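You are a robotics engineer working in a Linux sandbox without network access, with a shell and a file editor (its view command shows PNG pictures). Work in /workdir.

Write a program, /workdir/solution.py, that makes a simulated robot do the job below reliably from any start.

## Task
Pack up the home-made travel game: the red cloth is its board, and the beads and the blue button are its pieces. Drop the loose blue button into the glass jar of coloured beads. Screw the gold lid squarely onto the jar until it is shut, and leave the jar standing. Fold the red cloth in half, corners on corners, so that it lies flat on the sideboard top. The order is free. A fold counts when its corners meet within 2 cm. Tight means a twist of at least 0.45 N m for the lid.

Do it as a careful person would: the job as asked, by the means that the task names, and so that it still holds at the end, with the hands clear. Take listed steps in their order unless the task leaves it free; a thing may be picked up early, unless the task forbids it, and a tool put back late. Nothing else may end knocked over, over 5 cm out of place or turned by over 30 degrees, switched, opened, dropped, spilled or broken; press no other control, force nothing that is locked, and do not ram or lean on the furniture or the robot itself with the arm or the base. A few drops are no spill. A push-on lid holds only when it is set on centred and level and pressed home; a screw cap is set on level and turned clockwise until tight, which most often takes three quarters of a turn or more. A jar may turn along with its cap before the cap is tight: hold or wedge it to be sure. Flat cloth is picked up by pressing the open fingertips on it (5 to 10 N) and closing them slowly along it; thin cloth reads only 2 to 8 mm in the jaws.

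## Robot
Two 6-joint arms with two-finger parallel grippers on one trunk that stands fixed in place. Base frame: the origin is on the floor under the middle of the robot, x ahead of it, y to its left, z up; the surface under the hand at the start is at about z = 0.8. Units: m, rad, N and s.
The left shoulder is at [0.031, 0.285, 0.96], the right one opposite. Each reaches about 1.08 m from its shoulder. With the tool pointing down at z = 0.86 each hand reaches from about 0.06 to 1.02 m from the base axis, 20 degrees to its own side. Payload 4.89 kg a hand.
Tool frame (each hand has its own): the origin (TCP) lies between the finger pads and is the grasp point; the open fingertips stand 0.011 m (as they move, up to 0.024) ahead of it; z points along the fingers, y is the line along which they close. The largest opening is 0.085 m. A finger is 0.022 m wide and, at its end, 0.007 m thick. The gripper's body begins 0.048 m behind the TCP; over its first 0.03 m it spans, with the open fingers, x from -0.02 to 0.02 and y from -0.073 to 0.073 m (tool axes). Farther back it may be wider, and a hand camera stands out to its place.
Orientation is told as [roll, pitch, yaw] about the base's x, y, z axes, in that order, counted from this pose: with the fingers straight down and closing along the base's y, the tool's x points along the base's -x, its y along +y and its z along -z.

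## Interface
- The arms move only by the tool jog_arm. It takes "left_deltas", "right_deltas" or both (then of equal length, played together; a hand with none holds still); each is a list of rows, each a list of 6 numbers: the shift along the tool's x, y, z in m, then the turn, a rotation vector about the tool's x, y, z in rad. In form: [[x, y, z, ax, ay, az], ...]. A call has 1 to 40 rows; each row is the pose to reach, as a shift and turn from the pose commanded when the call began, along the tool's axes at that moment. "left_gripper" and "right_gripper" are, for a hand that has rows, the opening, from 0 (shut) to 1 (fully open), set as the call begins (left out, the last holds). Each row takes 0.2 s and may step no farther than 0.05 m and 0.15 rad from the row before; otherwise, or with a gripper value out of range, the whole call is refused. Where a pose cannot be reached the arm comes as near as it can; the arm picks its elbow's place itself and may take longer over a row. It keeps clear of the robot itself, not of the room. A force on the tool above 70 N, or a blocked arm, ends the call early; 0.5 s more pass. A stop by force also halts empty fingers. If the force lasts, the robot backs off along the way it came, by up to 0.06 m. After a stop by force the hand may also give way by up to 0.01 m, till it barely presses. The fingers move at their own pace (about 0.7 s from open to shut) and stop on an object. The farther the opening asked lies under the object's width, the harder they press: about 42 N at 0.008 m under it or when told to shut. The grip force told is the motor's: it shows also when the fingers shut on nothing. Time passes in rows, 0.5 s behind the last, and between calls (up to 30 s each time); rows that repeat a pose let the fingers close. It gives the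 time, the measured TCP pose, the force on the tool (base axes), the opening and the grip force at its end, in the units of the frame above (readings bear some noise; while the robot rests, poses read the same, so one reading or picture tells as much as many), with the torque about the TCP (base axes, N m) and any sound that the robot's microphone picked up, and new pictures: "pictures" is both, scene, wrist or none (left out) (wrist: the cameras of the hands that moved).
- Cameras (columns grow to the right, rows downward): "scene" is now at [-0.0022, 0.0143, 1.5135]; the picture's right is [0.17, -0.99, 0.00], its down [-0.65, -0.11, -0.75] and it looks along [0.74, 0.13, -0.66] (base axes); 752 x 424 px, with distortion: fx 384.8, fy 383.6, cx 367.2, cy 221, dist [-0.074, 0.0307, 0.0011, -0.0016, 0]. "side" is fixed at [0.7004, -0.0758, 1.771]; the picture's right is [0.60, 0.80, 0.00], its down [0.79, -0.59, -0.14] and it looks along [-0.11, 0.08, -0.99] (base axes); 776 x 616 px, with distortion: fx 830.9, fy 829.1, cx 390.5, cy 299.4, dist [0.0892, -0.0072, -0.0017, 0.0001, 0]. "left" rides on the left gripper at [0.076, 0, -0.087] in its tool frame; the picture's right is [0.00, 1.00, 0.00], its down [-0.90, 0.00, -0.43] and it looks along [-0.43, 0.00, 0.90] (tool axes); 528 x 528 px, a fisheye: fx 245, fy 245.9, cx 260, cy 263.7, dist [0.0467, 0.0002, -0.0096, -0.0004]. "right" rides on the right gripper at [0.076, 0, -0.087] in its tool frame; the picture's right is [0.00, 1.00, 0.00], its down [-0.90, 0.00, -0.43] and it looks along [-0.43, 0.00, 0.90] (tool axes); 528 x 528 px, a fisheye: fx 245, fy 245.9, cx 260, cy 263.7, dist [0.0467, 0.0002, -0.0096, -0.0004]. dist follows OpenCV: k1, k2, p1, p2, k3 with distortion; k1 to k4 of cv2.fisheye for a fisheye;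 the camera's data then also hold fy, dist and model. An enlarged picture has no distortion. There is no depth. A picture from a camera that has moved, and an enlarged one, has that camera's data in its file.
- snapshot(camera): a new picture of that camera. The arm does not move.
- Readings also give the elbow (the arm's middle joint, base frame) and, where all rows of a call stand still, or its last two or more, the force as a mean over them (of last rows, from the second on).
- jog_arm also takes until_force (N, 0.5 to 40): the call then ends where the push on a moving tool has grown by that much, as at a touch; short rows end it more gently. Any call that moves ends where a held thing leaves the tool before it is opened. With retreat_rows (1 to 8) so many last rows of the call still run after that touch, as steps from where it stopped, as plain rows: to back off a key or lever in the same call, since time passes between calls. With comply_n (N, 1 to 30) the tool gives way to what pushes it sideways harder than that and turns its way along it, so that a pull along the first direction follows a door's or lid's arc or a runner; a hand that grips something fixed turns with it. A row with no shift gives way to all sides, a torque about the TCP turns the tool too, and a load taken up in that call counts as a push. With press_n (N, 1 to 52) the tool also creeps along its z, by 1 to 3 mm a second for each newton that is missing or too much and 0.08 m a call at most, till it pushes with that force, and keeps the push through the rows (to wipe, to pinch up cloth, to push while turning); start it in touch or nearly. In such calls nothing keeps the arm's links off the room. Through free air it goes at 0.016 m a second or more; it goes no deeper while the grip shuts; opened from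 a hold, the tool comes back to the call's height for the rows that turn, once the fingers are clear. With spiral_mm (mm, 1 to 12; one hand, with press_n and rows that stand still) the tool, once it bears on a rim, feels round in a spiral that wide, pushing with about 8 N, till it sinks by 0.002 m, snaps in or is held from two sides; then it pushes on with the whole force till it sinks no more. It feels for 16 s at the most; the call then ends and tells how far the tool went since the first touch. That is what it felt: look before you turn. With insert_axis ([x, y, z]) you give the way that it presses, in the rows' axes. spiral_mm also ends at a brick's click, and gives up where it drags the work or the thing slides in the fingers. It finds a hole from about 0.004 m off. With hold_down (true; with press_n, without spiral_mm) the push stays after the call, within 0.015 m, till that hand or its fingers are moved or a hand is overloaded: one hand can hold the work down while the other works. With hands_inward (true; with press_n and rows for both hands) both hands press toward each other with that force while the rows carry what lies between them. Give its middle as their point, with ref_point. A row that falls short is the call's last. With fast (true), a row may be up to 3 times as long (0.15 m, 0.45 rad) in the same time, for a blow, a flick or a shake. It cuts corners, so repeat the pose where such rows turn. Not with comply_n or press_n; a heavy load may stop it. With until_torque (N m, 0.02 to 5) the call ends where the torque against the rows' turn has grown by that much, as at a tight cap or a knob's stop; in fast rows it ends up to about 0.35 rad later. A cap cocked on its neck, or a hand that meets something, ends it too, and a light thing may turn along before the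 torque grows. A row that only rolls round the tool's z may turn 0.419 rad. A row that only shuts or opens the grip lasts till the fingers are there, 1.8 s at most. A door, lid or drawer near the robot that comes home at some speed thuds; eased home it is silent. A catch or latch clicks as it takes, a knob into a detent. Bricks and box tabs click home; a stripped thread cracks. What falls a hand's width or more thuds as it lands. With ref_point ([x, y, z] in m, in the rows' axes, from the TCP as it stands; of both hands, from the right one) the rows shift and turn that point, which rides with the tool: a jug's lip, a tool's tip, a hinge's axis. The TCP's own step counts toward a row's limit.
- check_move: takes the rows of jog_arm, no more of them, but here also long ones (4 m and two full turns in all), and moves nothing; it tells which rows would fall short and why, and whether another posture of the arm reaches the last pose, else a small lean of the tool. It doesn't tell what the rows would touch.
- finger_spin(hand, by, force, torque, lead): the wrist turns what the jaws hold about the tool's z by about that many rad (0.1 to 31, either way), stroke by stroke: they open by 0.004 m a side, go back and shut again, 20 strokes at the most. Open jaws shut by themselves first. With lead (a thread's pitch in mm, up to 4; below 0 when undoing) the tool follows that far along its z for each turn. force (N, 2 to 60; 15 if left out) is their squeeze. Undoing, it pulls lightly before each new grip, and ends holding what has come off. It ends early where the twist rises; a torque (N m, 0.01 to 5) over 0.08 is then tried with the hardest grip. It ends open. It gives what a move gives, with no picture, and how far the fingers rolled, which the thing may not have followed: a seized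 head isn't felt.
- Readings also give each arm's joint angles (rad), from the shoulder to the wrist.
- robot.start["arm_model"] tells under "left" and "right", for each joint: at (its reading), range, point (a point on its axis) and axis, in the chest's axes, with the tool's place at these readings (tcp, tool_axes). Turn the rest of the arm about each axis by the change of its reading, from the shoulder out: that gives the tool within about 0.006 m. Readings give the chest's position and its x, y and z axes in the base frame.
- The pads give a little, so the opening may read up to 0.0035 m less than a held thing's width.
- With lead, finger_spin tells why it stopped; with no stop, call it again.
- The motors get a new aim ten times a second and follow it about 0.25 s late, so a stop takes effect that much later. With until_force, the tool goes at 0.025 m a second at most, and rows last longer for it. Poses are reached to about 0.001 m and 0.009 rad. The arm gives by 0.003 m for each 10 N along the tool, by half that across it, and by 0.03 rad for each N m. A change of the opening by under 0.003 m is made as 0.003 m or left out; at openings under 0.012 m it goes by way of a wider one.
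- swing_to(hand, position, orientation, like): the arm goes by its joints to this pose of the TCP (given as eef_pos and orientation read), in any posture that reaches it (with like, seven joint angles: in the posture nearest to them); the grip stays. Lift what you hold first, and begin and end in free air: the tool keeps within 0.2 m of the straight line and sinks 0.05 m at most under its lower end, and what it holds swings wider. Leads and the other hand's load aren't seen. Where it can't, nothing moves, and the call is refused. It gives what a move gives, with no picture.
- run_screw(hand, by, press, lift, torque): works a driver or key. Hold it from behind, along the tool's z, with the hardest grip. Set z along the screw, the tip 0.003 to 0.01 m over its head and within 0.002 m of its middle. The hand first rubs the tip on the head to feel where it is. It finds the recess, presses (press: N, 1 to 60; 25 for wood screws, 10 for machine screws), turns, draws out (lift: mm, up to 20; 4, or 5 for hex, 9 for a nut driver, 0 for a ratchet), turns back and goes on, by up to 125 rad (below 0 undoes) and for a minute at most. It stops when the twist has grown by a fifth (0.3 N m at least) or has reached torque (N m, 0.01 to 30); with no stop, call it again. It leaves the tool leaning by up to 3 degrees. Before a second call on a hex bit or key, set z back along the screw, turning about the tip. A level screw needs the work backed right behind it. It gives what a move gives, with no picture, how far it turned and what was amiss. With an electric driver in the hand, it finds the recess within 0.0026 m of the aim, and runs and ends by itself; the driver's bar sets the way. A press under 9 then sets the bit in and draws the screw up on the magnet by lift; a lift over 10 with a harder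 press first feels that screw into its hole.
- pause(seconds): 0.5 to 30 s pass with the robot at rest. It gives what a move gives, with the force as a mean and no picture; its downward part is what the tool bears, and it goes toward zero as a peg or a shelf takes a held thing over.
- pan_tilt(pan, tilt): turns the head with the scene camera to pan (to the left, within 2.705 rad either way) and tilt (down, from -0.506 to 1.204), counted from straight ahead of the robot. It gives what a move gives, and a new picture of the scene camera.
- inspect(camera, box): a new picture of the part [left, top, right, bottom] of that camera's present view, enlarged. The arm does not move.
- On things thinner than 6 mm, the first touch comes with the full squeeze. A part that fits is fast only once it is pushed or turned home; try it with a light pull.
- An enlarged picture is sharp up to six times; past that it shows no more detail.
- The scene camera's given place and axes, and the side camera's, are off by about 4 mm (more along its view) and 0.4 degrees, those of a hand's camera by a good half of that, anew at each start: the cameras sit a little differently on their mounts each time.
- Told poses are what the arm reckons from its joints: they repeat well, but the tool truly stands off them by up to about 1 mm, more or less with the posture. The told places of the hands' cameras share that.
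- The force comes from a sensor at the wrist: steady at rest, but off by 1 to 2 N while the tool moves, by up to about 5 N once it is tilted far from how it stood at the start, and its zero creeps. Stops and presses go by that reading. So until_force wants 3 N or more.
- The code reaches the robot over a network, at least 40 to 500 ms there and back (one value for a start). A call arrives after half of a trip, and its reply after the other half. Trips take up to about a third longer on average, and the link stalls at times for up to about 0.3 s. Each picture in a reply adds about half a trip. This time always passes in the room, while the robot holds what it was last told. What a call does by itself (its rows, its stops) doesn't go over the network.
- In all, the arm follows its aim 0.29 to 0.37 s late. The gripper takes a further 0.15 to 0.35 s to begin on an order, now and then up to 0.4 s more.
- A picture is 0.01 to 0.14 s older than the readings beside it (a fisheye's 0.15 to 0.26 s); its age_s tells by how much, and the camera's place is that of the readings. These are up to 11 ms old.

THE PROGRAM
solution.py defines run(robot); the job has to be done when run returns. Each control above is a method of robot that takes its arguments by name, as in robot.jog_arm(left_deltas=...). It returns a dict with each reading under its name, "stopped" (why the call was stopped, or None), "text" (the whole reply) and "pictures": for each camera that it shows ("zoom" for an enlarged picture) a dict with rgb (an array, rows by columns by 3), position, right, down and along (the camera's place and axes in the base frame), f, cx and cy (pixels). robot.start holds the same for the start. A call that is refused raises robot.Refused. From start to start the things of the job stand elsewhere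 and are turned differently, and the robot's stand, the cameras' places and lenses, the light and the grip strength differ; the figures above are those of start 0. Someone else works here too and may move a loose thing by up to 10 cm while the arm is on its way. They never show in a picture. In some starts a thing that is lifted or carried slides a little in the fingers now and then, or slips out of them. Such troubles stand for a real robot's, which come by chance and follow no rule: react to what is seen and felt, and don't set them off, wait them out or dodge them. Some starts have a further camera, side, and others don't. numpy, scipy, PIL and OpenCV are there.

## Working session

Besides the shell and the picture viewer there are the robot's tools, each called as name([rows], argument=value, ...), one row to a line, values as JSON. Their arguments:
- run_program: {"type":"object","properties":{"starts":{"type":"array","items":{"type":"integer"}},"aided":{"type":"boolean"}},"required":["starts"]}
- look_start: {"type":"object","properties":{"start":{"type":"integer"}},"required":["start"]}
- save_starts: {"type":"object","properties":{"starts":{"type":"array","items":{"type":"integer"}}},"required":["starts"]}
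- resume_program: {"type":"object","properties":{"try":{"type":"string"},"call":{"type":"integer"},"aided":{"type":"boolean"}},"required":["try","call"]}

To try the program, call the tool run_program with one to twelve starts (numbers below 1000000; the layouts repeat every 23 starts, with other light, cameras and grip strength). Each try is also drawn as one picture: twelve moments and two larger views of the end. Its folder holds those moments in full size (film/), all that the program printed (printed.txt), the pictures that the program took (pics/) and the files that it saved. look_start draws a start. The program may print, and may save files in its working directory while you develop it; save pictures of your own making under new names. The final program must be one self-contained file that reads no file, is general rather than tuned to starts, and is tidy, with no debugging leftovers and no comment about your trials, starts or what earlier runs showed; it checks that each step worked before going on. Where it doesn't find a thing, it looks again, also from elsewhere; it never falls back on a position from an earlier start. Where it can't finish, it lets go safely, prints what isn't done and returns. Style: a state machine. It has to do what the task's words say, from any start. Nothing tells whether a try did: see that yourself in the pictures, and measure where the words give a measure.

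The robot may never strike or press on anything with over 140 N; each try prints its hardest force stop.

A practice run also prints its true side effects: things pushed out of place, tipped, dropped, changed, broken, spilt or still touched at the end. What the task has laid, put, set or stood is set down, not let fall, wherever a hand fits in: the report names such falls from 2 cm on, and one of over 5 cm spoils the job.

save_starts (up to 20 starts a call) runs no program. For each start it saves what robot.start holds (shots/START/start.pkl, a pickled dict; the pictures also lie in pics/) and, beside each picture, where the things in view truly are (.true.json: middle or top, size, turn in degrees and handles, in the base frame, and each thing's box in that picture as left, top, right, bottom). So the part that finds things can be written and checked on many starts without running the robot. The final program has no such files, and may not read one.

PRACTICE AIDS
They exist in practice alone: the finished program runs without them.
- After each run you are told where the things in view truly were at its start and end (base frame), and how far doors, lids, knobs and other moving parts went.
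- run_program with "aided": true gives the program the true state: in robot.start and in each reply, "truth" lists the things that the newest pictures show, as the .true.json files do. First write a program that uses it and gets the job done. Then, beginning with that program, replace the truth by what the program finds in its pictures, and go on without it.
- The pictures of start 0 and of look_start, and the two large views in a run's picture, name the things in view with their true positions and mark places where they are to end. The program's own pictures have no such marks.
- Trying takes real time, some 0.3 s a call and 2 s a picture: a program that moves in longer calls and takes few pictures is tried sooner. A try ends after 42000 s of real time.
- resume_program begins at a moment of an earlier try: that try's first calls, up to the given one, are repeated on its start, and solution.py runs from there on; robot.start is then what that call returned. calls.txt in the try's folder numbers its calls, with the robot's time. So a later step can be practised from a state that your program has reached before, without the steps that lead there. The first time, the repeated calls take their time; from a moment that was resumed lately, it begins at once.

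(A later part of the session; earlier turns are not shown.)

View /workdir/runs/025_start14/m.png

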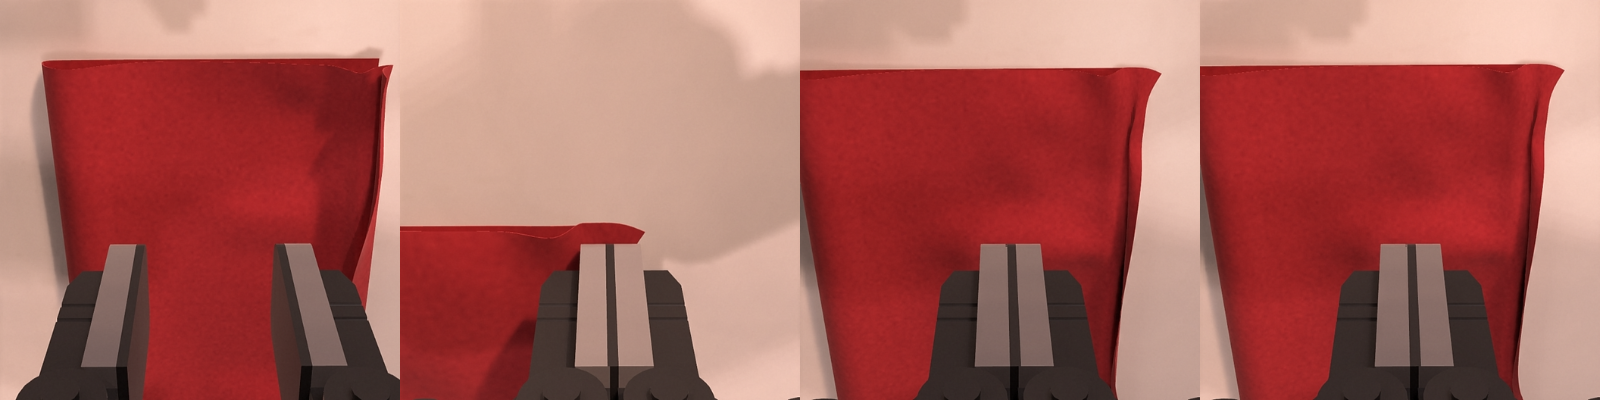

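```bash
cd /workdir; cat src/c_job.py
```

```text
# ---------------------------------------------------------------- planning

AMPLE, TIGHT = 0.02, 0.008      # clearances: more is no better, less will not do
PINCH = 0.019                   # the opening with which the cloth is pinched
CREEP = 0.011                   # how far the cloth slides toward its far edge as that is lifted
BENDS = 0.019                   # the length of cloth that goes into the fold and the pinched edge
LID_SEATED = 0.1208             # the TCP's height over the table when the held lid is on the thread


def around(xy, reach):
    return xy - reach, xy + reach


def roomiest(options, clearance):
    """Of some (cost, option), the one with the most clearance for its cost; None if all are too tight."""
    best, best_score = None, -np.inf
    for cost, option in sorted(options, key=lambda pair: pair[0]):
        if AMPLE - cost <= best_score:
            break
        clear = min(AMPLE, clearance(option))
        if clear >= TIGHT and clear - cost > best_score:
            best, best_score = option, clear - cost
    return best


def best_grip(grip, places, solids, hands=tuple(SIDE)):
    """The (hand, twist, pitch) with which a thing can be gripped at all of some places, or None."""
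    outline = hand_outline(grip.opening)
    options = [(0.0015 * (rank + abs(turn)) + 0.01 * max(np.linalg.norm(places - shoulder(hand)[:2], axis=1)),
                (hand, bearing(hand, places[0]) + turn, pitch))
               for hand, (rank, pitch), turn in product(hands, enumerate(grip.pitches), np.linspace(-2.6, 2.6, 21))]

    def clearance(option):
        poses = [pose for xy in places for pose in way_in(grip_pose(grip, xy, *option[1:]))]
        return room(option[0], poses, outline, solids)

    return roomiest(options, clearance)


def low_way(hand, start, goal, floor, outline, solids):
    """Poses from start to goal that stay as near the height `floor` as things allow, or None."""
    ends = [room(hand, [pose], outline, solids) - 0.001 for pose in (start, goal)]
    first, last = (pose.raised(floor - pose.tcp[2]) for pose in (start, goal))
    sideways = unit(np.cross(UP, last.tcp - first.tcp))
    best, least = None, np.inf
    bends = product([(0.1,), (0.5,), (0.9,), (0.1, 0.9)], (-0.03, 0.03, -0.06, 0.06, -0.12, 0.12))
    for shares, swerve in [((), 0), *bends]:
        knots = [first, *(first.toward(last, share).shifted(swerve * sideways) for share in shares), last]
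        poses = [a.toward(b, part) for a, b in zip(knots, knots[1:])
                 for part in np.linspace(0, 1, 2 + int(np.linalg.norm(b.tcp - a.tcp) / 0.018))[:-1]] + [last]
        gone = np.r_[0, np.cumsum(np.linalg.norm(np.diff([pose.tcp for pose in poses], axis=0), axis=1))]
        if 0.01 * gone[-1] >= least:
            continue
        needs = np.minimum(0.012, np.minimum(ends[0] + gone / 4, ends[1] + (gone[-1] - gone) / 4))
        lifts = [next((lift for lift in np.arange(0, 0.2, 0.01)
                       if room(hand, [pose.raised(lift)], outline, solids) >= need), np.inf)
                 for pose, need in zip(poses, needs)]
        cost = 0.018 * sum(lifts) + 0.01 * gone[-1]
        if cost < least:
            least = cost
            best = [pose.raised(max(lifts[max(i - 1, 0):i + 2])) for i, pose in enumerate(poses)] + [goal]
    return best


def pressing_pose(xy, height, twist, pitch, toward):
    """The leaning pose in which the lowest edge of the shut fingertips lies on a point."""
    pose = Pose(np.zeros(3), twist).pitched(pitch, toward)
    tips = np.array(list(product((-0.011, 0.011), (-0.007, 0.007), [tip_reach(0)]))) @ pose.axes.T
    return pose._replace(tcp=over(xy, height) - tips[tips[:, 2] < tips[:, 2].min() + 0.001].mean(0))


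def best_pull(grip, xy, solids):
    """The (hand, pose, shift) that slides a flat thing just far enough to be gripped, or None."""
    shut, options = hand_outline(0), []
    leans = [(0.35, 0), (0.6, 0), *product((0.6, 0.9), (-1.6, -1.05, 1.05, 1.6))]
    for away in np.linspace(-1.5, 1.5, 7):
        pull = next((-(distance + 0.012) * heading(away) for distance in np.arange(0.02, 0.15, 0.02)
                     if best_grip(grip, [xy - distance * heading(away)], solids)), None)
        for hand, askew, (pitch, spin) in product(SIDE, (0, -0.3, 0.3), [] if pull is None else leans):
            pose = pressing_pose(xy - 0.002 * heading(away), grip.top, away + spin, pitch, away + askew)
            awkward = pitch + abs(away) + abs(askew) + abs(spin) + 20 * np.linalg.norm(pull)
            options.append((0.001 * awkward + 0.01 * np.linalg.norm(pose.tcp - shoulder(hand)), (hand, pose, pull)))

    def clearance(option):
        hand, pose, pull = option
        track = np.array([over(xy + share * pull, 0) for share in np.linspace(0.25, 1, 7)])
        poses = way_in(pose) + [pose.shifted(share * pull) for share in (0.15, 0.3, 0.6)] + way_in(pose.shifted(pull))
        return min(room(hand, poses, shut, solids) + 0.004, gap(track, solids) - grip.radius)

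    return roomiest(options, clearance)


def holding_way(xy):
    """The holder's poses from the cruising height to the jar."""
    hold = holding_pose(xy)
    beside = hold.shifted(-0.08 * hold.axes[:2, 2]).raised(0.01)
    return [beside.raised(CRUISE - beside.tcp[2]), beside, beside.toward(hold, 0.5), hold]


def holder_solids(xy):
    """The room that the holder's fingers, camera, body and wrist take at the jar."""
    back = -unit(holding_pose(xy).axes[:2, 2])
    return [Solid(xy + distance * back, (0, 0), radius, top) for distance, radius, top in
            ((0.06, 0.08, 0.08), (0.087, 0.024, 0.16), (0.16, 0.05, 0.13), (0.25, 0.1, 0.16))]


def mouth_pose(hand, xy):
    """The pose with the shut fingertips just over the open jar's mouth."""
    twist = bearing(hand, xy)
    return Pose(over(xy, 0.122), twist).pitched(0.25, twist).backed(tip_reach(0))


def tipping_pose(xy, height, twist, lean, corner):
    """A pose leaning by 45 degrees either way, with a point of the lid's axis between two corners of the pads."""
    pose = Pose(over(xy, height), twist).pitched(lean * np.pi / 4, twist)
    return pose._replace(tcp=pose.tcp - pose.axes @ [0.007 * corner, 0, tip_reach(0.061) - 0.004])


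def turning_pose(xy, height):
    """The turner's pose over the jar, wound back for a long clockwise turn."""
    return Pose(over(xy, height), bearing(TURNER, xy) + 2.2)


def corner_point(cloth, hand, corner, inset):
    """The point of the top that lies a finger's width in from the cloth's side, `inset` along it from a corner."""
    return over(corner + inset * cloth.along - 0.013 * cloth.outward(hand), 0)


def fold_way(cloth, hand):
    """An arch of poses, camera outward, from the pinch at a far corner to the near corner.

    The arch is high, since a shallow pull drags the cloth. On the way down the hand turns over
    with the cloth, so that the pinched edge comes to lie unrolled.
    """
    twist = np.arctan2(*cloth.along[::-1]) - SIDE[hand] * np.pi / 2
    start = corner_point(cloth, hand, cloth.far[hand], -0.012) + 0.004 * UP
    end = corner_point(cloth, hand, cloth.near[hand], 0.006 + CREEP) + 0.014 * UP
    rise, axis = 0.42 * np.linalg.norm(end - start), np.cross([*cloth.along, 0], UP)
    way = []
    for angle in np.linspace(0, np.pi, 17):
        pose = Pose(start + (end - start) * (1 - np.cos(angle)) / 2, twist).pitched(0.05, twist)
        lean = pose.lean + np.interp(angle, [np.pi / 2, 2.3], [0, 0.9]) * axis
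        way.append(pose._replace(lean=lean).raised(rise * np.sin(angle)).backed(tip_reach(0)))
    return way


# ---------------------------------------------------------------- the job

JAR_OUT = "the jar stands where it can be held"
BUTTON_IN = "the button is in the jar"
LID_SHUT = "the lid is screwed shut"
FOLDED = "the cloth is folded"
JAR_BACK = "the jar stands in its own place"
TRIES = 6


class Load(NamedTuple):
    """What a hand carries, the pose in which it was gripped and where it stood."""
    hand: str
    name: str
    pose: Pose
    xy: np.ndarray


class Job:
    """The state machine. A state is a method that gives the next one; a Setback leads to recover."""

    def __init__(self, robot):
        self.arms = Arms(robot)
        self.cloth = None
        self.places = {}            # of the round things that stand on the top
        self.fixtures = {}          # solids for the wall, the press and the drawer box
        self.jar_home = None
        self.load = None
        self.jar_held = False
        self.lid_on = False
        self.lid_upturned = False
        self.lid_turn = 0.0
        self.goal = None
        self.done = set()
        self.setbacks = []

    def run(self):
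        state = self.find_board
        while state:
            print(f"{self.arms.reading['t']:.0f} s: {state.__name__}")
            try:
                state = state()
            except Setback as setback:
                print("   ", setback)
                self.setbacks.append(self.goal)
                state = self.recover if self.setbacks.count(self.goal) <= TRIES else self.finish

    # ------------------------------------------------------------ shared steps

    def look_of(self, name):
        return SHUT_JAR if name == "jar" and self.lid_on else LOOKS[name]

    def solids(self, but=None):
        solids = [solid for group in self.fixtures.values() for solid in group]
        for name in self.places.keys() - {but}:
            size = GRIPS.get(name) or LOOKS[name]._replace(radius=0.041, top=0.099)
            solids.append(Solid(self.places[name], (0, 0), size.radius, size.top))
        if self.jar_held:
            solids += holder_solids(self.places["jar"])
        if FOLDED in self.done:
            corners = [*self.cloth.near.values(), *self.cloth.far.values()]
            solids.append(Solid(self.cloth.middle, np.ptp(corners, axis=0) / 2, 0, 0.015))
        return solids

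    def place_of(self, name):
        if name not in self.places:
            raise Setback(f"the {name} has not been found")
        return self.places[name]

    def sight(self, view, name):
        """Update a thing's place from a view; tells whether the view shows it."""
        look = self.look_of(name)
        xy, fit = fit_round(view, look, self.places[name])
        if fit < 0.7:
            guess = find_round([view], look, around(self.places[name], 0.14))
            if guess is not None:
                xy, fit = fit_round(view, look, guess)
        if fit >= 0.55:
            self.places[name] = xy
        return fit >= 0.55

    def confirm(self, hand, name, within=0.008):
        """Look with a hand: the thing has to be where it is thought to be. Gives its exact place."""
        expected, view = self.place_of(name), self.arms.look(hand)
        if name not in [thing for thing in self.places if self.sight(view, thing)]:
            raise Setback(f"the {name} is not to be seen where it was")
        if np.linalg.norm(self.places[name] - expected) > within:
            raise Setback(f"the {name} is {100 * np.linalg.norm(self.places[name] - expected):.1f} cm from where it was")
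        return self.places[name]

    def make_way_for(self, hand):
        if not self.jar_held:
            self.arms.park(OTHER[hand])

    def holds(self, hand, name):
        least, most = GRIPS[name].widths
        return least < self.arms.width(hand) < most

    def pick(self, name, choice):
        """Close in on a thing, looking at it on the way, and grip it."""
        if choice is None:
            raise Setback(f"there is no room to grip the {name}")
        (hand, twist, pitch), arms, grip = choice, self.arms, GRIPS[name]
        self.make_way_for(hand)
        arms.travel({hand: grip_pose(grip, self.places[name], twist, pitch).backed(0.1)}, grip.opening)
        for distance in (0.04, 0.004 if name == "button" else 0.0):
            pose = grip_pose(grip, self.confirm(hand, name), twist, pitch)
            arms.move({hand: [pose.backed(distance)]}, step=0.01, rest=1, until_force=8)
        if name == "button":
            arms.lower_to_touch(hand, 0.012)
            arms.move({hand: [arms.pose(hand).raised(0.001)]})
        arms.stay([hand], opening=0)
        if not self.holds(hand, name):
            raise Setback(f"the jaws read {1000 * arms.width(hand):.1f} mm, which is not the {name}")
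        self.load = Load(hand, name, arms.pose(hand), self.places.pop(name))

    def carry(self, goal):
        """Carry the load to a pose, no higher over the top than need be."""
        (hand, name, gripped, xy), arms = self.load, self.arms
        outline = np.vstack([hand_outline(arms.width(hand)),
                             (standing_outline(GRIPS[name], xy) - gripped.tcp) @ gripped.axes])
        way = low_way(hand, arms.pose(hand), goal, gripped.tcp[2] + CARRYING, outline, self.solids())
        if way is None:
            raise Setback(f"there is no clear way for the {name}")
        arms.move({hand: way}, step=0.02, rest=1)
        if not self.holds(hand, name):
            raise Setback(f"the {name} has left the fingers")

    def put(self, xy):
        """Set the load down at a place, turned as it was, and see that it stands there."""
        (hand, name, gripped, origin), arms = self.load, self.arms
        self.carry(gripped.shifted(xy - origin).raised(CARRYING))
        if not arms.lower_to_touch(hand, CARRYING + 0.02):
            raise Setback(f"the {name} does not come to rest")
        self.load, self.places[name] = None, xy
        arms.stay([hand], opening=GRIPS[name].opening)
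        arms.move({hand: [arms.pose(hand).backed(0.06)]}, step=0.02, rest=1)
        self.confirm(hand, name, within=0.03)

    def release_jar(self):
        way = holding_way(self.places["jar"])
        self.arms.stay([HOLDER], opening=WIDE)
        self.jar_held = False
        self.arms.move({HOLDER: way[1::-1]}, step=0.025)

    # ------------------------------------------------------------ states: looking and choosing

    def find_board(self):
        """Find the cloth, around which the game lies."""
        arms, area = self.arms, (np.array([0.3, -0.7]), np.array([1.1, 0.7]))
        self.cloth = find_cloth([View(arms.robot.start["pictures"]["scene"])], area, 0.004)
        for pan in (0.0, 0.5, -0.5):
            if self.cloth is None:
                arms.park(*SIDE)
                picture = arms.robot.pan_tilt(pan=pan, tilt=0.8)["pictures"]["scene"]
                self.cloth = find_cloth([View(picture)], area, 0.004)
        if self.cloth is None:
            print("    the red cloth is not to be seen")
        return self.survey if self.cloth else self.finish

    def survey(self):
        """Look the top over with both hands, from other places after each setback."""
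        arms, middle = self.arms, self.cloth.middle
        stand = middle + (0.05 * self.cloth.along if FOLDED in self.done else 0)
        stand = stand + 0.03 * (heading(2.4 * len(self.setbacks)) - heading(0))
        views = []
        for ahead, left, twist in ((-0.04, 0.14, 0.0), (0.06, 0.1, 1.4), (0.13, 0.07, 0.0), (0.06, 0.1, -1.4)):
< truncated lines 315-448 >
...and = self.arms, self.load.hand
        mouth = mouth_pose(hand, self.place_of("jar"))
        self.carry(mouth.raised(0.025).shifted(0.02 * heading(mouth.twist)))
        mouth = mouth_pose(hand, self.confirm(hand, "jar"))
        arms.move({hand: [mouth]}, step=0.02)
        if arms.lower_to_touch(hand, 0.018) or not self.holds(hand, "button"):
            raise Setback("the button did not get into the jar's mouth")
        self.load = None
        arms.stay([hand], rows=3, opening=0.027)
        arms.move({hand: [mouth.raised(0.025)]}, step=0.02)
        return self.check_button

    def check_button(self):
        """Peer into the jar from one side after the other: the button has to lie on the beads."""
        arms, jar = self.arms, self.place_of("jar")
        hand = min(SIDE, key=lambda hand: np.linalg.norm(arms.pose(hand).tcp[:2] - jar))
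        mouth = mouth_pose(hand, jar).raised(0.025)
        self.make_way_for(hand)
        for twist in mouth.twist + np.array([1.6, 0, -1.6]):
            arms.move({hand: [mouth._replace(twist=twist).shifted(0.06 * heading(twist))]}, opening=0.027, rest=1)
            blue, seen = arms.look(hand).sample("blue", plane(around(jar, 0.034), 0, 0.001, 0.042))
            print('DBG blue', np.sum(seen & (blue > 0.17)))
            if np.sum(seen & (blue > 0.17)) >= 30:
                return self.achieved()
        raise Setback("the button is not to be seen in the jar")

    # ------------------------------------------------------------ states: lid

    def upright_lid_grip(self, xy):
        solids = self.solids(but="lid") + holder_solids(self.place_of("jar"))
        return best_grip(GRIPS["lid"]._replace(pitches=(0.0,)), [xy], solids, [TURNER])

    def tipping_lid_grip(self, xy):
        outline, solids = hand_outline(WIDE), self.solids(but="lid")

        def clearance(option):
            poses = [pose for lean in (1, -1) for pose in way_in(tipping_pose(xy, 0.0075, option[1], lean, lean))]
            return room(option[0], poses, outline, solids)

        return roomiest([(0.002 * abs(turn), (hand, bearing(hand, xy) + turn))
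                         for hand, turn in product(SIDE, np.linspace(-2, 2, 13))], clearance)

    def bring_lid(self):
        """Where there is no room for the grip that the lid needs next, lay it where there is."""
        next_grip = self.tipping_lid_grip if self.lid_upturned else self.upright_lid_grip
        next_state = self.turn_lid_over if self.lid_upturned and not self.lid_on else self.hold_jar
        if self.lid_on or next_grip(self.place_of("lid")):
            return next_state
        grip, lid, solids = GRIPS["lid"], self.places["lid"], self.solids(but="lid")
        edge = np.mean(list(self.cloth.far.values()), 0)
        spots = [edge + offset for offset in product((-0.04, 0, 0.04), np.arange(-0.12, 0.17, 0.04))]
        spot = roomiest([(0.02 * np.linalg.norm(xy - lid), xy) for xy in spots],
                        lambda xy: gap(standing_outline(grip, xy), solids) - 0.02 if next_grip(xy) else 0)
        if spot is None:
            raise Setback("there is no free spot for the lid")
        self.pick("lid", best_grip(grip, [lid, spot], solids))
        self.put(spot)
        return next_state

    def turn_lid_over(self):
        """Stand the lid on its rim, take a fresh grip with the fingers kept around it, and tip it on over."""
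        arms, grip, lid = self.arms, GRIPS["lid"], self.places["lid"]
        choice = self.tipping_lid_grip(lid)
        if choice is None:
            raise Setback("there is no room to turn the lid over")
        hand, twist = choice
        self.make_way_for(hand)
        arms.travel({hand: tipping_pose(lid, grip.top / 2, twist, 1, 1).backed(0.08)}, WIDE)
        lid = self.confirm(hand, "lid")
        for corner, before, after in ((1, grip.top / 2, grip.radius), (-1, grip.radius, grip.top / 2)):
            arms.move({hand: [tipping_pose(lid, before + 0.001, twist, 1, corner)]}, step=0.01, until_force=8)
            arms.stay([hand], opening=0)
            if not self.holds(hand, "lid"):
                raise Setback("the fingers have missed the lid")
            arms.move({hand: [tipping_pose(lid, height, twist, lean, corner)
                              for height, lean in ((0.042, 1), (0.042, -1), (after + 0.006, -1))]}, step=0.01)
            arms.lower_to_touch(hand, 0.012, force=3)
            arms.stay([hand], opening=0.072)
        self.lid_upturned = False
        return self.survey

    def hold_jar(self):
        """Grip the jar's body from the side, while the turner's camera watches from above."""
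        arms, jar = self.arms, self.place_of("jar")
        way = holding_way(jar)
        if room(HOLDER, way, hand_outline(WIDE), self.solids(but="jar")) < TIGHT / 2:
            self.done.discard(JAR_OUT)
            raise Setback("there is no room to hold the jar where it stands")
        self.make_way_for(HOLDER)
        arms.travel({HOLDER: way[0]}, WIDE)
        arms.move({HOLDER: [way[1].raised(0.03)]})
        arms.move({HOLDER: [way[1]]}, step=0.01, until_force=8)
        arms.travel({TURNER: turning_pose(jar, 0.17)}, WIDE)
        arms.move({HOLDER: holding_way(self.confirm(TURNER, "jar"))[1:]}, step=0.01, until_force=6)
        self.jar_held = True
        arms.stay([HOLDER], opening=0)
        if not 0.066 < arms.width(HOLDER) < 0.075:
            raise Setback("the holder has not got the jar")
        self.confirm(TURNER, "jar")
        return self.screw_lid if self.lid_on else self.pick_lid

    def pick_lid(self):
        self.pick("lid", self.upright_lid_grip(self.place_of("lid")))
        return self.seat_lid

    def lid_proud(self):
        """How far the held lid is over its seat, going by the hand's height."""
        return self.arms.pose(TURNER).tcp[2] - TABLE - LID_SEATED

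    def lid_overhang(self, height):
        """How far the lid is seen to be off the place at a height over its seat."""
        off = overhang(self.arms.look(TURNER), SHUT_JAR._replace(top=LID_SEATED - 0.0065 + height), self.places["jar"])
        print('DBG overhang', height, off)
        return off

    def seat_lid(self):
        """Centre the lid over the mouth and let it feel its way onto the thread."""
        arms = self.arms
        self.carry(turning_pose(self.places["jar"], LID_SEATED + 0.028))
        if abs(self.lid_overhang(0.028)) > 0.004:
            raise Setback("the lid has slid in the fingers")
        arms.lower_to_touch(TURNER, 0.033, force=3)
        for feeling in ({"press_n": 4}, {"press_n": 8, "spiral_mm": 6}):
            if 0.0015 < self.lid_proud() < 0.012:
                arms.stay([TURNER], rows=5, **feeling)
        self.lid_upturned = 0.006 < self.lid_proud() < 0.012
        if self.lid_upturned:
            raise Setback("the lid rests on the rim as if it were upside down")
        if not self.holds(TURNER, "lid") or abs(self.lid_proud()) > 0.003 or abs(self.lid_overhang(0)) > 0.0035:
            raise Setback("the lid has not sunk onto the thread")
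        self.load, self.lid_on = None, True
        return self.screw_lid

    def screw_lid(self):
        """Turn the lid clockwise, with a fresh grip for each stroke, until it is snug."""
        arms, jar = self.arms, self.places["jar"]
        height, snug = LID_SEATED, False
        for _ in range(4):
            start = turning_pose(jar, height)
            arms.stay([TURNER], opening=0.07)
            arms.follow({TURNER: [start.raised(arms.pose(TURNER).tcp[2] - start.tcp[2])]})
            arms.move({TURNER: [start]}, step=0.005, until_force=6)
            arms.stay([TURNER], opening=0)
            for _ in range(5):
                if not self.holds(TURNER, "lid"):
                    raise Setback("the turner has not got the lid")
                snug = snug or arms.jog({TURNER: np.outer([1, 2, 3, 4, 5, 6, 7, 8, 8], [0, 0, 0, 0, 0, 0.1])},
                                        press_n=6, until_torque=0.25)
            self.lid_turn += start.twist - arms.pose(TURNER).twist
            if snug:
                return self.tighten_lid if self.lid_turn > 2.0 else self.free_lid
            height = arms.pose(TURNER).tcp[2] - TABLE
        raise Setback("the lid does not get snug")

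    def free_lid(self):
        """A lid that binds this early is cocked: turn it back until it lies loose on the neck."""
        pose = self.arms.pose(TURNER)
        self.arms.follow({TURNER: [pose._replace(twist=pose.twist + self.lid_turn + 0.4)]})
        self.lid_turn = 0.0
        raise Setback("the lid was not square on the thread")

    def tighten_lid(self):
        """Turn on in small steps until the lid is well past tight, then let go and look at it."""
        arms = self.arms
        for _ in range(30):
            arms.jog({TURNER: [[0, 0, 0, 0, 0, 0.025]] * 2})
            if arms.twisting(TURNER) > 0.65:
                break
        print(f"    {arms.twisting(TURNER):.2f} N m after {self.lid_turn / 2 / np.pi:.2f} turns")
        if arms.twisting(TURNER) < 0.55:
            raise Setback("the lid is not tight")
        arms.stay([TURNER], opening=0.07)
        arms.move({TURNER: [arms.pose(TURNER).raised(0.06)]}, step=0.02, rest=1)
        self.confirm(TURNER, "jar")
        arms.park(TURNER)
        self.release_jar()
        return self.achieved()

    # ------------------------------------------------------------ states: cloth

    def see_cloth(self):
        cloth = find_cloth([self.arms.look(hand) for hand in SIDE], around(self.cloth.middle, 0.25))
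        if cloth is None:
            raise Setback("the cloth is not to be seen")
        return cloth

    def check_spread(self):
        cloth = self.cloth
        if min(map(cloth.length, SIDE)) * cloth.width < 0.8 * np.prod(CLOTH):
            raise Setback("the cloth does not lie open")
        if min(room(hand, fold_way(cloth, hand), hand_outline(PINCH), self.solids()) for hand in SIDE) <= 0:
            self.done.discard(JAR_OUT)
            raise Setback("there is no room for the fold")

    def pinching(self):
        return [hand for hand in SIDE if 0.0006 < self.arms.width(hand) < 0.009]

    def pinch_cloth(self):
        """Pinch up the two far corners."""
        arms = self.arms
        self.check_spread()
        arms.travel({hand: fold_way(self.cloth, hand)[6].raised(0.02) for hand in SIDE}, PINCH)
        self.cloth = cloth = self.see_cloth()
        print('DBG cloth', cloth)
        self.check_spread()
        for deeper in (0.0, 0.005, 0.01):
            empty = [hand for hand in SIDE if hand not in self.pinching()]
            poses = {hand: fold_way(cloth, hand)[0].shifted(-deeper * cloth.along) for hand in empty}
            arms.move({hand: [pose.raised(0.015)] for hand, pose in poses.items()}, opening=PINCH)
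            arms.move({hand: [pose.raised(0.003)] for hand, pose in poses.items()})
            arms.stay(empty, rows=5, press_n=8)
            arms.stay(empty, opening=0, press_n=8)
            if len(self.pinching()) == 2:
                return self.fold_cloth
        raise Setback("a corner of the cloth does not come up")

    def fold_cloth(self):
        """Carry the far corners over, and lay them on the near ones where those are seen to lie."""
        arms, cloth = self.arms, self.cloth
        ways = {hand: fold_way(cloth, hand) for hand in SIDE}
        self.carry_corners(ways, slice(1, 4))
        self.carry_corners(ways, slice(4, 9))
        near = self.see_cloth().near
        print('DBG near', near)
        for hand, way in ways.items():
            change = near[hand] - cloth.near[hand] - CREEP * cloth.along
            way[9:] = [pose.shifted(min(1, step / 4) * change) for step, pose in enumerate(way[9:], 1)]
        self.carry_corners(ways, slice(9, None))
        arms.move({hand: [way[-1].raised(0.004)] for hand, way in ways.items()}, opening=0.025, rest=3)
        arms.move({hand: [way[-1].raised(0.008).backed(0.04)] for hand, way in ways.items()}, step=0.01)
        return self.check_fold

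    def carry_corners(self, ways, stretch):
        """Take the corners along a stretch of their ways. If one is lost, the other is laid back."""
        arms = self.arms
        if arms.follow({hand: way[stretch] for hand, way in ways.items()}, rest=1) or len(self.pinching()) < 2:
            reached = np.argmin([np.linalg.norm(pose.tcp - arms.pose("left").tcp) for pose in ways["left"]])
            arms.follow({hand: way[reached::-1] for hand, way in ways.items()})
            raise Setback("a corner of the cloth has left the fingers")

    def check_fold(self):
        """Corners that miss each other show as an outline that is longer or wider than half the cloth."""
        spread = self.cloth
        self.arms.move({hand: [fold_way(spread, hand)[8].shifted(-0.06 * spread.along)] for hand in SIDE}, rest=1)
        self.cloth = cloth = self.see_cloth()
        print('DBG folded', cloth, [np.linalg.norm(cloth.far[h] - cloth.near[h]) for h in SIDE])
        miss = max(cloth.width - spread.width,
                   *(abs(2 * cloth.length(hand) + BENDS - spread.length(hand)) for hand in SIDE))
        if miss > 0.018:
            raise Setback(f"the corners miss each other by about {100 * miss:.1f} cm")
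        return self.achieved()

    # ------------------------------------------------------------ states: setbacks and the end

    def let_go(self):
        """Set down what is carried, open both hands and draw them clear, whatever else fails."""
        for step in (self.put_load_back, self.lower_load, self.open_and_rise):
            try:
                step()
            except Setback as setback:
                print("   ", setback)

    def put_load_back(self):
        if self.load and self.holds(self.load.hand, self.load.name):
            self.put(self.load.xy)

    def lower_load(self):
        load, self.load = self.load, None
        if load and self.holds(load.hand, load.name):
            self.arms.lower_to_touch(load.hand, self.arms.pose(load.hand).tcp[2] - load.pose.tcp[2] + 0.005)

    def open_and_rise(self):
        arms = self.arms
        for hand in [TURNER] if self.jar_held else SIDE:
            if arms.pose(hand).tcp[2] < CRUISE - 0.005:
                arms.stay([hand], opening=arms.width(hand) + 0.012)
                arms.follow({hand: [arms.pose(hand).overhead()]}, step=0.02)
        if self.jar_held:
            arms.park(TURNER)
            self.release_jar()

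    def recover(self):
        self.let_go()
        return self.survey if self.cloth else self.find_board

    def finish(self):
        self.let_go()
        try:
            self.arms.park(*SIDE)
        except Setback as setback:
            print("   ", setback)
        for goal in (BUTTON_IN, LID_SHUT, FOLDED, JAR_BACK):
            print("done:" if goal in self.done else "NOT done:", goal)


def run(robot):
    Job(robot).run()
```

```bash
cd /workdir; cat src/a_body.py; cat dev/f3.py; cat dev/build.sh dev/sum.sh
```

```text
"""Pack up the travel game: button into the jar, lid screwed shut, cloth folded in half.

The jar is carried to a free spot beside the cloth, where one hand can hold it while the
other screws the lid on and where it is out of the way of the fold. Then it goes back.
Everything is found with the hands' cameras. Lengths are in m, angles in rad.
"""
from itertools import product
from typing import NamedTuple

import cv2
import numpy as np
from scipy.spatial.transform import Rotation

TABLE = 0.8
CRUISE = 1.0            # a TCP this high passes over all loose things
CARRYING = 0.025        # a load this high stays off the top even if it slides in the fingers
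UP = np.array([0.0, 0.0, 1.0])
FINGERS_DOWN = np.diag([-1.0, 1.0, -1.0])
SIDE = {"left": 1, "right": -1}
OTHER = {"left": "right", "right": "left"}
HOLDER, TURNER = "right", "left"
WIDE = 0.085            # the largest opening


class Setback(Exception):
    """A step did not have the result that it should have."""


# ---------------------------------------------------------------- the things

class Round(NamedTuple):
    """How a round thing looks: a disc with a side, or a thin ring (side 0)."""
    colour: str
    contrast: float
    radius: float
    top: float
    side: float


class Grip(NamedTuple):
    """How a thing is gripped from above, and the room that it takes."""
    opening: float      # before the grip
    widths: tuple       # what the jaws read when they hold it
    height: float       # of the grip's middle over the table
    tips: float         # of the fingertips over the table
    pitches: tuple      # leans of the tool that will do, the best one first
    radius: float
    top: float


LOOKS = {
    "jar": Round("gold", 0.03, 0.0295, 0.092, 0.0),
    "lid": Round("gold", 0.10, 0.0305, 0.015, 0.015),
    "button": Round("blue", 0.18, 0.0095, 0.004, 0.004),
    "pen pot": Round("dark", 0.12, 0.039, 0.095, 0.0),
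}
SHUT_JAR = LOOKS["lid"]._replace(top=0.112, side=0.02)
GRIPS = {
    "jar": Grip(WIDE, (0.051, 0.064), 0.104, 0.093, (0.2, 0.35, 0.0, 0.5, 0.65), 0.036, 0.112),
    "lid": Grip(WIDE, (0.058, 0.064), 0.009, 0.003, (0.0, 0.15, 0.3, 0.45), 0.0305, 0.015),
    "button": Grip(0.036, (0.018, 0.024), 0.002, 0.001, (0.0,), 0.011, 0.004),
}
DRAWER_BOX = (0.13, 0.206, 0.129)
CONTROL_BOX = (0.16, 0.14, 0.085)
CLOTH = (0.25, 0.17)


# ---------------------------------------------------------------- poses and room

def rotation(vector):
    return cv2.Rodrigues(np.asarray(vector, float))[0]


def unit(vector):
    return vector / (np.linalg.norm(vector) + 1e-12)


def heading(angle):
    return np.array([np.cos(angle), np.sin(angle)])


def wrapped(angle):
    return (angle + np.pi) % (2 * np.pi) - np.pi


def over(xy, height):
    return np.array([xy[0], xy[1], TABLE + height])


def shoulder(hand):
    return np.array([0.06, 0.42 * SIDE[hand], 0.96])


def bearing(hand, place):
    """The twist of the tool over a place that leaves the wrist the most play either way."""
    x, y = place[:2] - shoulder(hand)[:2]
    return np.arctan2(y, x) + 0.2 * SIDE[hand]


def tip_reach(opening):
    """How far the fingertips stand ahead of the TCP."""
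    return np.interp(opening, [0.022, 0.04, 0.06, 0.085], [0.0238, 0.0221, 0.0187, 0.011])


class Pose(NamedTuple):
    """A tool pose: fingers down, twisted about the vertical, then leant by a rotation vector."""
    tcp: np.ndarray
    twist: float
    lean: np.ndarray = np.zeros(3)

    @property
    def axes(self):
        return rotation(self.lean) @ rotation(self.twist * UP) @ FINGERS_DOWN

    def pitched(self, pitch, toward):
        return self._replace(lean=pitch * np.array([np.sin(toward), -np.cos(toward), 0.0]))

    def shifted(self, xy):
        return self._replace(tcp=self.tcp + [xy[0], xy[1], 0.0])

    def raised(self, height):
        return self._replace(tcp=self.tcp + height * UP)

    def backed(self, distance):
        return self._replace(tcp=self.tcp - distance * self.axes[:, 2])

    def overhead(self):
        """Drawn back along the fingers as far as the cruising height."""
        rise = max(0.0, CRUISE - self.tcp[2])
        back = self.backed(rise)
        return back.raised(self.tcp[2] + rise - back.tcp[2])

    def toward(self, other, share):
        return Pose(*(a + (b - a) * share for a, b in zip(self, other)))


def parking_pose(hand):
    return Pose(np.array([0.33, 0.28 * SIDE[hand], 1.1]), 0.0)


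def grip_pose(grip, xy, twist, pitch):
    """The pose in which the shut fingers hold a thing that stands at xy."""
    beyond = (grip.height - grip.tips - 0.011 * abs(np.sin(pitch))) / np.cos(pitch)
    pose = Pose(over(xy, grip.height), twist).pitched(pitch, twist)
    return pose.backed(tip_reach(np.mean(grip.widths)) - beyond)


def holding_pose(xy):
    """The pose that holds the jar from the side, with the camera on top and the wrist raised."""
    pitch = np.radians(76)
    x, y = xy - shoulder(HOLDER)[:2]
    toward = np.arctan2(y, x) + np.arccos(min(1, (0.127 + 0.2423 * np.sin(pitch)) / np.hypot(x, y)))
    return Pose(over(xy - 0.008 * heading(toward), 0.036), toward - np.pi).pitched(pitch, toward)


def hand_outline(opening):
    """Points on the hand's edges in the tool frame: finger, links, body, plug and camera."""
    half, tip, spread = opening / 2, tip_reach(opening), opening / WIDE
    finger = [(0.011, half, tip), (0.011, half + 0.007, tip), (0.011, half + 0.014, tip - 0.007),
              (0.011, half + 0.014, tip - 0.04), (0.014, half + 0.033, tip - 0.047),
              (0.019, 0.067, -0.066 - 0.02 * spread), (0.019, 0.067, -0.08 - 0.02 * spread),
              (0.02, 0.035, -0.095), (0.02, 0.035, -0.15), (0.038, 0.012, -0.15), (0.036, 0.012, -0.095),
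              (0.02, 0.02, -0.065), (0.02, half + 0.012, tip - 0.042)]
    plug = [(-0.036, 0.015, -0.086), (-0.053, 0.015, -0.086), (-0.053, 0.015, -0.123)]
    camera = [(0.038, 0.006, -0.125), (0.064, 0.013, -0.096), (0.087, 0.013, -0.085),
              (0.098, 0.013, -0.108), (0.075, 0.013, -0.119)]
    edges = [edge for line in (finger, np.multiply(finger, [-1, 1, 1]), plug, camera) for edge in zip(line, line[1:])]
    points = np.vstack([np.linspace(a, b, 2 + int(np.linalg.norm(np.subtract(a, b)) / 0.007)) for a, b in edges])
    return np.vstack([points, points * [1, -1, 1]])


def arm_line(hand, pose):
    """Points along the middle of the forearm and the wrist; None if the pose is out of reach."""
    upper, fore, side, base = 0.425, 0.392, SIDE[hand], shoulder(hand)
    along = pose.axes[:, 2]
    wrist = pose.tcp - 0.2423 * along
    x, y, _ = wrist - base
    ahead = np.r_[heading(np.arctan2(y, x) + side * np.arcsin(0.127 / max(np.hypot(x, y), 0.13))), 0]
    inward = side * np.cross(ahead, UP)
    knuckle = wrist - 0.1 * unit(side * np.cross(inward, along))
    cuff = knuckle - 0.127 * inward
    span = np.linalg.norm(cuff - base)
    if not 0.2 < span < upper + fore - 0.01 or abs(pose.twist - bearing(hand, wrist)) > 2.8:
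        return None
    rise = (np.arcsin((cuff[2] - base[2]) / span)
            + np.arccos((upper ** 2 + span ** 2 - fore ** 2) / (2 * upper * span)))
    elbow = base + upper * (np.cos(rise) * ahead + np.sin(rise) * UP)
    return np.vstack([np.linspace(elbow, cuff, 12), cuff - 0.025 * inward, knuckle, wrist])


class Solid(NamedTuple):
    """Something that stands on the table: a rectangle, grown by a radius, up to a height."""
    xy: np.ndarray
    half: tuple
    radius: float
    top: float


def gap(points, solids):
    """The least distance between some points and some solids."""
    least = 1.0
    for solid in solids:
        aside = np.hypot(*np.maximum(abs(points[:, :2] - solid.xy) - solid.half, 0).T) - solid.radius
        above = points[:, 2] - TABLE - solid.top
        least = min(least, np.hypot(np.maximum(aside, 0), np.maximum(above, 0)).min())
    return least


def room(hand, poses, outline, solids):
    """The least clearance of hand and arm in some poses; 0 or less if they touch or can't reach."""
    least, solids = 1.0, [*solids, Solid(parking_pose(OTHER[hand]).tcp[:2], (0, 0), 0.09, 1)]
    for pose in poses:
        arm = arm_line(hand, pose)
        if arm is None or least <= 0:
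            return -1.0
        least = min(least, gap(arm, solids) - 0.055, gap(pose.tcp + outline @ pose.axes.T, solids))
    return least


def way_in(pose):
    """Poses on the way down to a pose from the cruising height, and the one that lifts a load off it."""
    return [pose.toward(pose.overhead(), share) for share in (0, 0.15, 0.3, 0.6, 1)] + [pose.raised(CARRYING + 0.01)]


def standing_outline(grip, xy):
    """Points on the surface of a thing that stands at xy."""
    return np.array([over(xy + grip.radius * heading(angle), height)
                     for angle in np.arange(16) * np.pi / 8 for height in (0, grip.top)])




def run(robot):
    V = VAR
    arms = Arms(_Spy(robot))
    near = dict(left=np.array([0.561,0.122]), right=np.array([0.549,-0.047]))
    cloth = Cloth(near, {h: near[h] + 0.115 * heading(-0.07) for h in SIDE})
    ims = []
    def look(tag):
        o = robot.inspect(camera='right', box=[260-70, 260-60, 260+70, 260+80])
        ims.append(cv2.resize(o['pictures']['zoom']['rgb'][..., ::-1], (400, 400)))
        t = o['truth']; t = t.get('things', []) if isinstance(t, dict) else t
        for x in t:
            if x['name'] == 'red patch':
                C = np.array(x['own_corners'])
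                _bi.print(tag, np.round(1000 * (C[1] - C[0])), np.round(1000 * (C[2] - C[3])), C[0][0], x['top_z'], x['lies_open'])
    def pose(hand, inset, height):
        twist = np.arctan2(*cloth.along[::-1]) - SIDE[hand] * np.pi / 2
        return Pose(corner_point(cloth, hand, near[hand], inset), twist).pitched(0.05, twist).raised(height).backed(tip_reach(0))
    look('before')
    for way in V['ways']:
        arms.follow({h: [pose(h, *x) for x in way] for h in SIDE}, step=0.01, rest=1, opening=0)
        arms.stay(SIDE, rows=10, press_n=6); look('pressed')
        arms.follow({h: [arms.pose(h).raised(0.03), pose(h, 0.04, 0.1)] for h in SIDE}, rest=5); look('after')
    cv2.imwrite('m.png', np.hstack(ims[:3] + ims[-1:]))
cd /workdir
cat src/a_body.py src/b_eyes.py src/c_job.py > dev/sol.py
if [ "$1" = final ]; then grep -v "print('DBG" dev/sol.py > solution.py; else cat dev/sol.py dev/wrap.py $1 > solution.py; fi
for r in "$@"; do echo "$(basename $r): $(awk '/^[0-9]+ s: /{st=$3; t=$1} /^    |^NOT/{gsub(/^ +/,""); sub(/a move was stopped: stopped in /,""); sub(/; the comm.*/,""); if($0 !~ /N m after/) printf "[%s@%s %s] ", st, t, substr($0,1,70)} /hardest press/{h=$0} END{print h}' $r/log.txt)"; done
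```

```bash
cd /workdir; sed -n 312,452p src/c_job.py
```

```text
        views = []
        for ahead, left, twist in ((-0.04, 0.14, 0.0), (0.06, 0.1, 1.4), (0.13, 0.07, 0.0), (0.06, 0.1, -1.4)):
            arms.travel({hand: Pose(over(stand + [ahead, left + 0.17 * (side - 1)], 0.27), side * twist).pitched(0.2, 0)
                         for hand, side in SIDE.items()}, WIDE)
            views += [(hand, arms.look(hand)) for hand in SIDE]
        area = stand + [-0.21, -0.55], stand + [0.38, 0.5]
        self.note_round_things(views, area)
        for _ in range(2):
            if self.goal == LID_SHUT and ("jar" if self.lid_on else "lid") not in self.places:
                self.lid_on = not self.lid_on       # it may have fallen onto the jar, or off it
                self.note_round_things(views, area)
        views = [view for _, view in views]
        self.note_fixtures(views, area)
        self.cloth = find_cloth(views, around(middle, 0.28), 0.002) or self.cloth
        return self.choose

    def note_round_things(self, views, area):
        """Find the round things, and correct the cameras' poses so that the views agree on them."""
        away = {"button": BUTTON_IN in self.done, "lid": self.lid_on}
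        looks = {name: self.look_of(name) for name in LOOKS if not away.get(name)}
        guesses = {name: find_round([view for _, view in views], look, area) for name, look in looks.items()}
        self.places = {name: xy for name, xy in guesses.items() if xy is not None}
        fits = [(hand, view, looks[name], *fit_round(view, looks[name], xy))
                for (hand, view), (name, xy) in product(views, self.places.items())]
        if self.goal is None:
            self.arms.mounts = mount_errors([fit[:4] for fit in fits if fit[4] > 0.8])
        views = [view.remount(self.arms.mounts[hand]) for hand, view in views]
        for name, guess in list(self.places.items()):
            places = [xy for xy, fit in (fit_round(view, looks[name], guess) for view in views) if fit > 0.6]
            if places:
                self.places[name] = np.median(places, 0)
            else:
                del self.places[name]

    def note_fixtures(self, views, area):
        box, control = find_drawer_box(views, area), find_control_box(views, area)
        edge = find_back_edge(views, (area[0] + [0.3, 0.3], area[1] + [0.1, -0.2]))
        if box is not None:
            self.fixtures.setdefault("box", [Solid(box, np.divide(DRAWER_BOX[:2], 2), 0, DRAWER_BOX[2]),
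                                             Solid(box, (0.078, 0.06), 0, 0.115)])
        if control is not None:
            self.fixtures.setdefault("press", [Solid(control, (0.085, 0.07), 0.008, CONTROL_BOX[2]),
                                               Solid(control + [0.07, 0.24], (0.17, 0.16), 0, 0.135),
                                               Solid(control + [0.14, 0.236], (0.05, 0.152), 0, 0.29),
                                               Solid(control + [0.035, 0.236], (0.06, 0.152), 0, 0.39)])
        if edge is not None:
            self.fixtures.setdefault("wall", [Solid(np.array([edge + 0.53, 0]), (0.5, 2), 0, 2)])

    def choose(self):
        """Go on with the first part of the job that is neither done nor given up."""
        for goal, state in ((JAR_OUT, self.bring_jar), (BUTTON_IN, self.pick_button), (LID_SHUT, self.bring_lid),
                            (FOLDED, self.pinch_cloth), (JAR_BACK, self.return_jar)):
            possible = goal in (JAR_OUT, FOLDED) or JAR_OUT in self.done
            if possible and goal not in self.done and self.setbacks.count(goal) < TRIES:
                self.goal = goal
                return state
        return self.finish

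    def achieved(self):
        self.done.add(self.goal)
        return self.choose

    # ------------------------------------------------------------ states: jar

    def bring_jar(self):
        """Stand the jar beside the cloth, with room for both hands and for the fold."""
        cloth, grip, jar, solids = self.cloth, GRIPS["jar"], self.place_of("jar"), self.solids(but="jar")
        small = [solid for solid in solids if solid.top < 0.03]

        def clearance(xy):
            outline, standing = standing_outline(grip, xy), [Solid(xy, (0, 0), grip.radius, grip.top)]
            return min(gap(outline, solids) - 0.02, gap(outline, small) - 0.03,
                       room(HOLDER, holding_way(xy), hand_outline(WIDE), solids),
                       room(TURNER, way_in(turning_pose(xy, LID_SEATED)), hand_outline(WIDE), solids),
                       *(room(hand, fold_way(cloth, hand), hand_outline(PINCH), standing) for hand in SIDE))

        spot = roomiest([(0.03 * (abs(ahead + 0.04) + aside) + 0.003 * (hand == HOLDER),
                          cloth.middle + ahead * cloth.along + aside * cloth.outward(hand))
                         for hand, ahead, aside in product(SIDE, np.arange(-0.12, 0.13, 0.02), (0.17, 0.19, 0.23))],
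                        clearance)
        if spot is None:
            raise Setback("there is no free spot for the jar")
        self.pick("jar", best_grip(grip, [jar, spot], solids))
        if self.jar_home is None:
            self.jar_home = self.load.xy
        self.put(spot)
        return self.achieved()

    def return_jar(self):
        """Stand the jar where it stood, a little to the free side if that is a cramped place."""
        grip, jar, solids = GRIPS["jar"], self.place_of("jar"), self.solids(but="jar")
        spot = roomiest([(distance / 2, self.jar_home + distance * heading(angle))
                         for distance, angle in product((0, 0.01, 0.02), np.arange(8) * np.pi / 4)],
                        lambda xy: gap(standing_outline(grip, xy), solids) / 2 + 0.002)
        if spot is None:
            raise Setback("the jar's place is taken")
        self.pick("jar", best_grip(grip, [spot, jar], solids))
        self.put(spot)
        if np.linalg.norm(self.places["jar"] - self.jar_home) > 0.03:
            raise Setback("the jar stands beside its place")
        return self.achieved()

    # ------------------------------------------------------------ states: button

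    def pick_button(self):
        if "button" not in self.places:
            return self.check_button
        choice = best_grip(GRIPS["button"], [self.places["button"]], self.solids(but="button"))
        if choice is None:
            return self.draw_button_out
        self.pick("button", choice)
        return self.drop_button

    def draw_button_out(self):
        """Slide the button out of a cramped place, under the tips of the leaning fingers."""
        arms, button = self.arms, self.places["button"]
        choice = best_pull(GRIPS["button"], button, self.solids(but="button"))
        if choice is None:
            raise Setback("the button lies where the hands can't get at it")
        hand, pose, pull = choice
        self.make_way_for(hand)
        arms.travel({hand: pose.backed(0.1)}, 0)
        pose = pose.shifted(self.confirm(hand, "button") - button)
        arms.move({hand: [pose.raised(0.005)]}, step=0.01, until_force=6)
        arms.lower_to_touch(hand, 0.012, force=3)
        pressed = arms.pose(hand).raised(-0.001)
        arms.move({hand: [pressed, pressed.shifted(pull), pressed.shifted(pull).raised(0.02)]}, step=0.008)
        self.places["button"] = button = button + pull
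        twist = bearing(hand, button)
        arms.travel({hand: Pose(over(button, CRUISE - TABLE), twist).pitched(0.3, twist)})
        self.confirm(hand, "button", within=0.08)
        return self.pick_button

    def drop_button(self):
        """Let the button go just inside the jar's mouth."""
        arms, hand = self.arms, self.load.hand
        mouth = mouth_pose(hand, self.place_of("jar"))
        self.carry(mouth.raised(0.025).shifted(0.02 * heading(mouth.twist)))
        mouth = mouth_pose(hand, self.confirm(hand, "jar"))
        arms.move({hand: [mouth]}, step=0.02)
        if arms.lower_to_touch(hand, 0.018) or not self.holds(hand, "button"):
```

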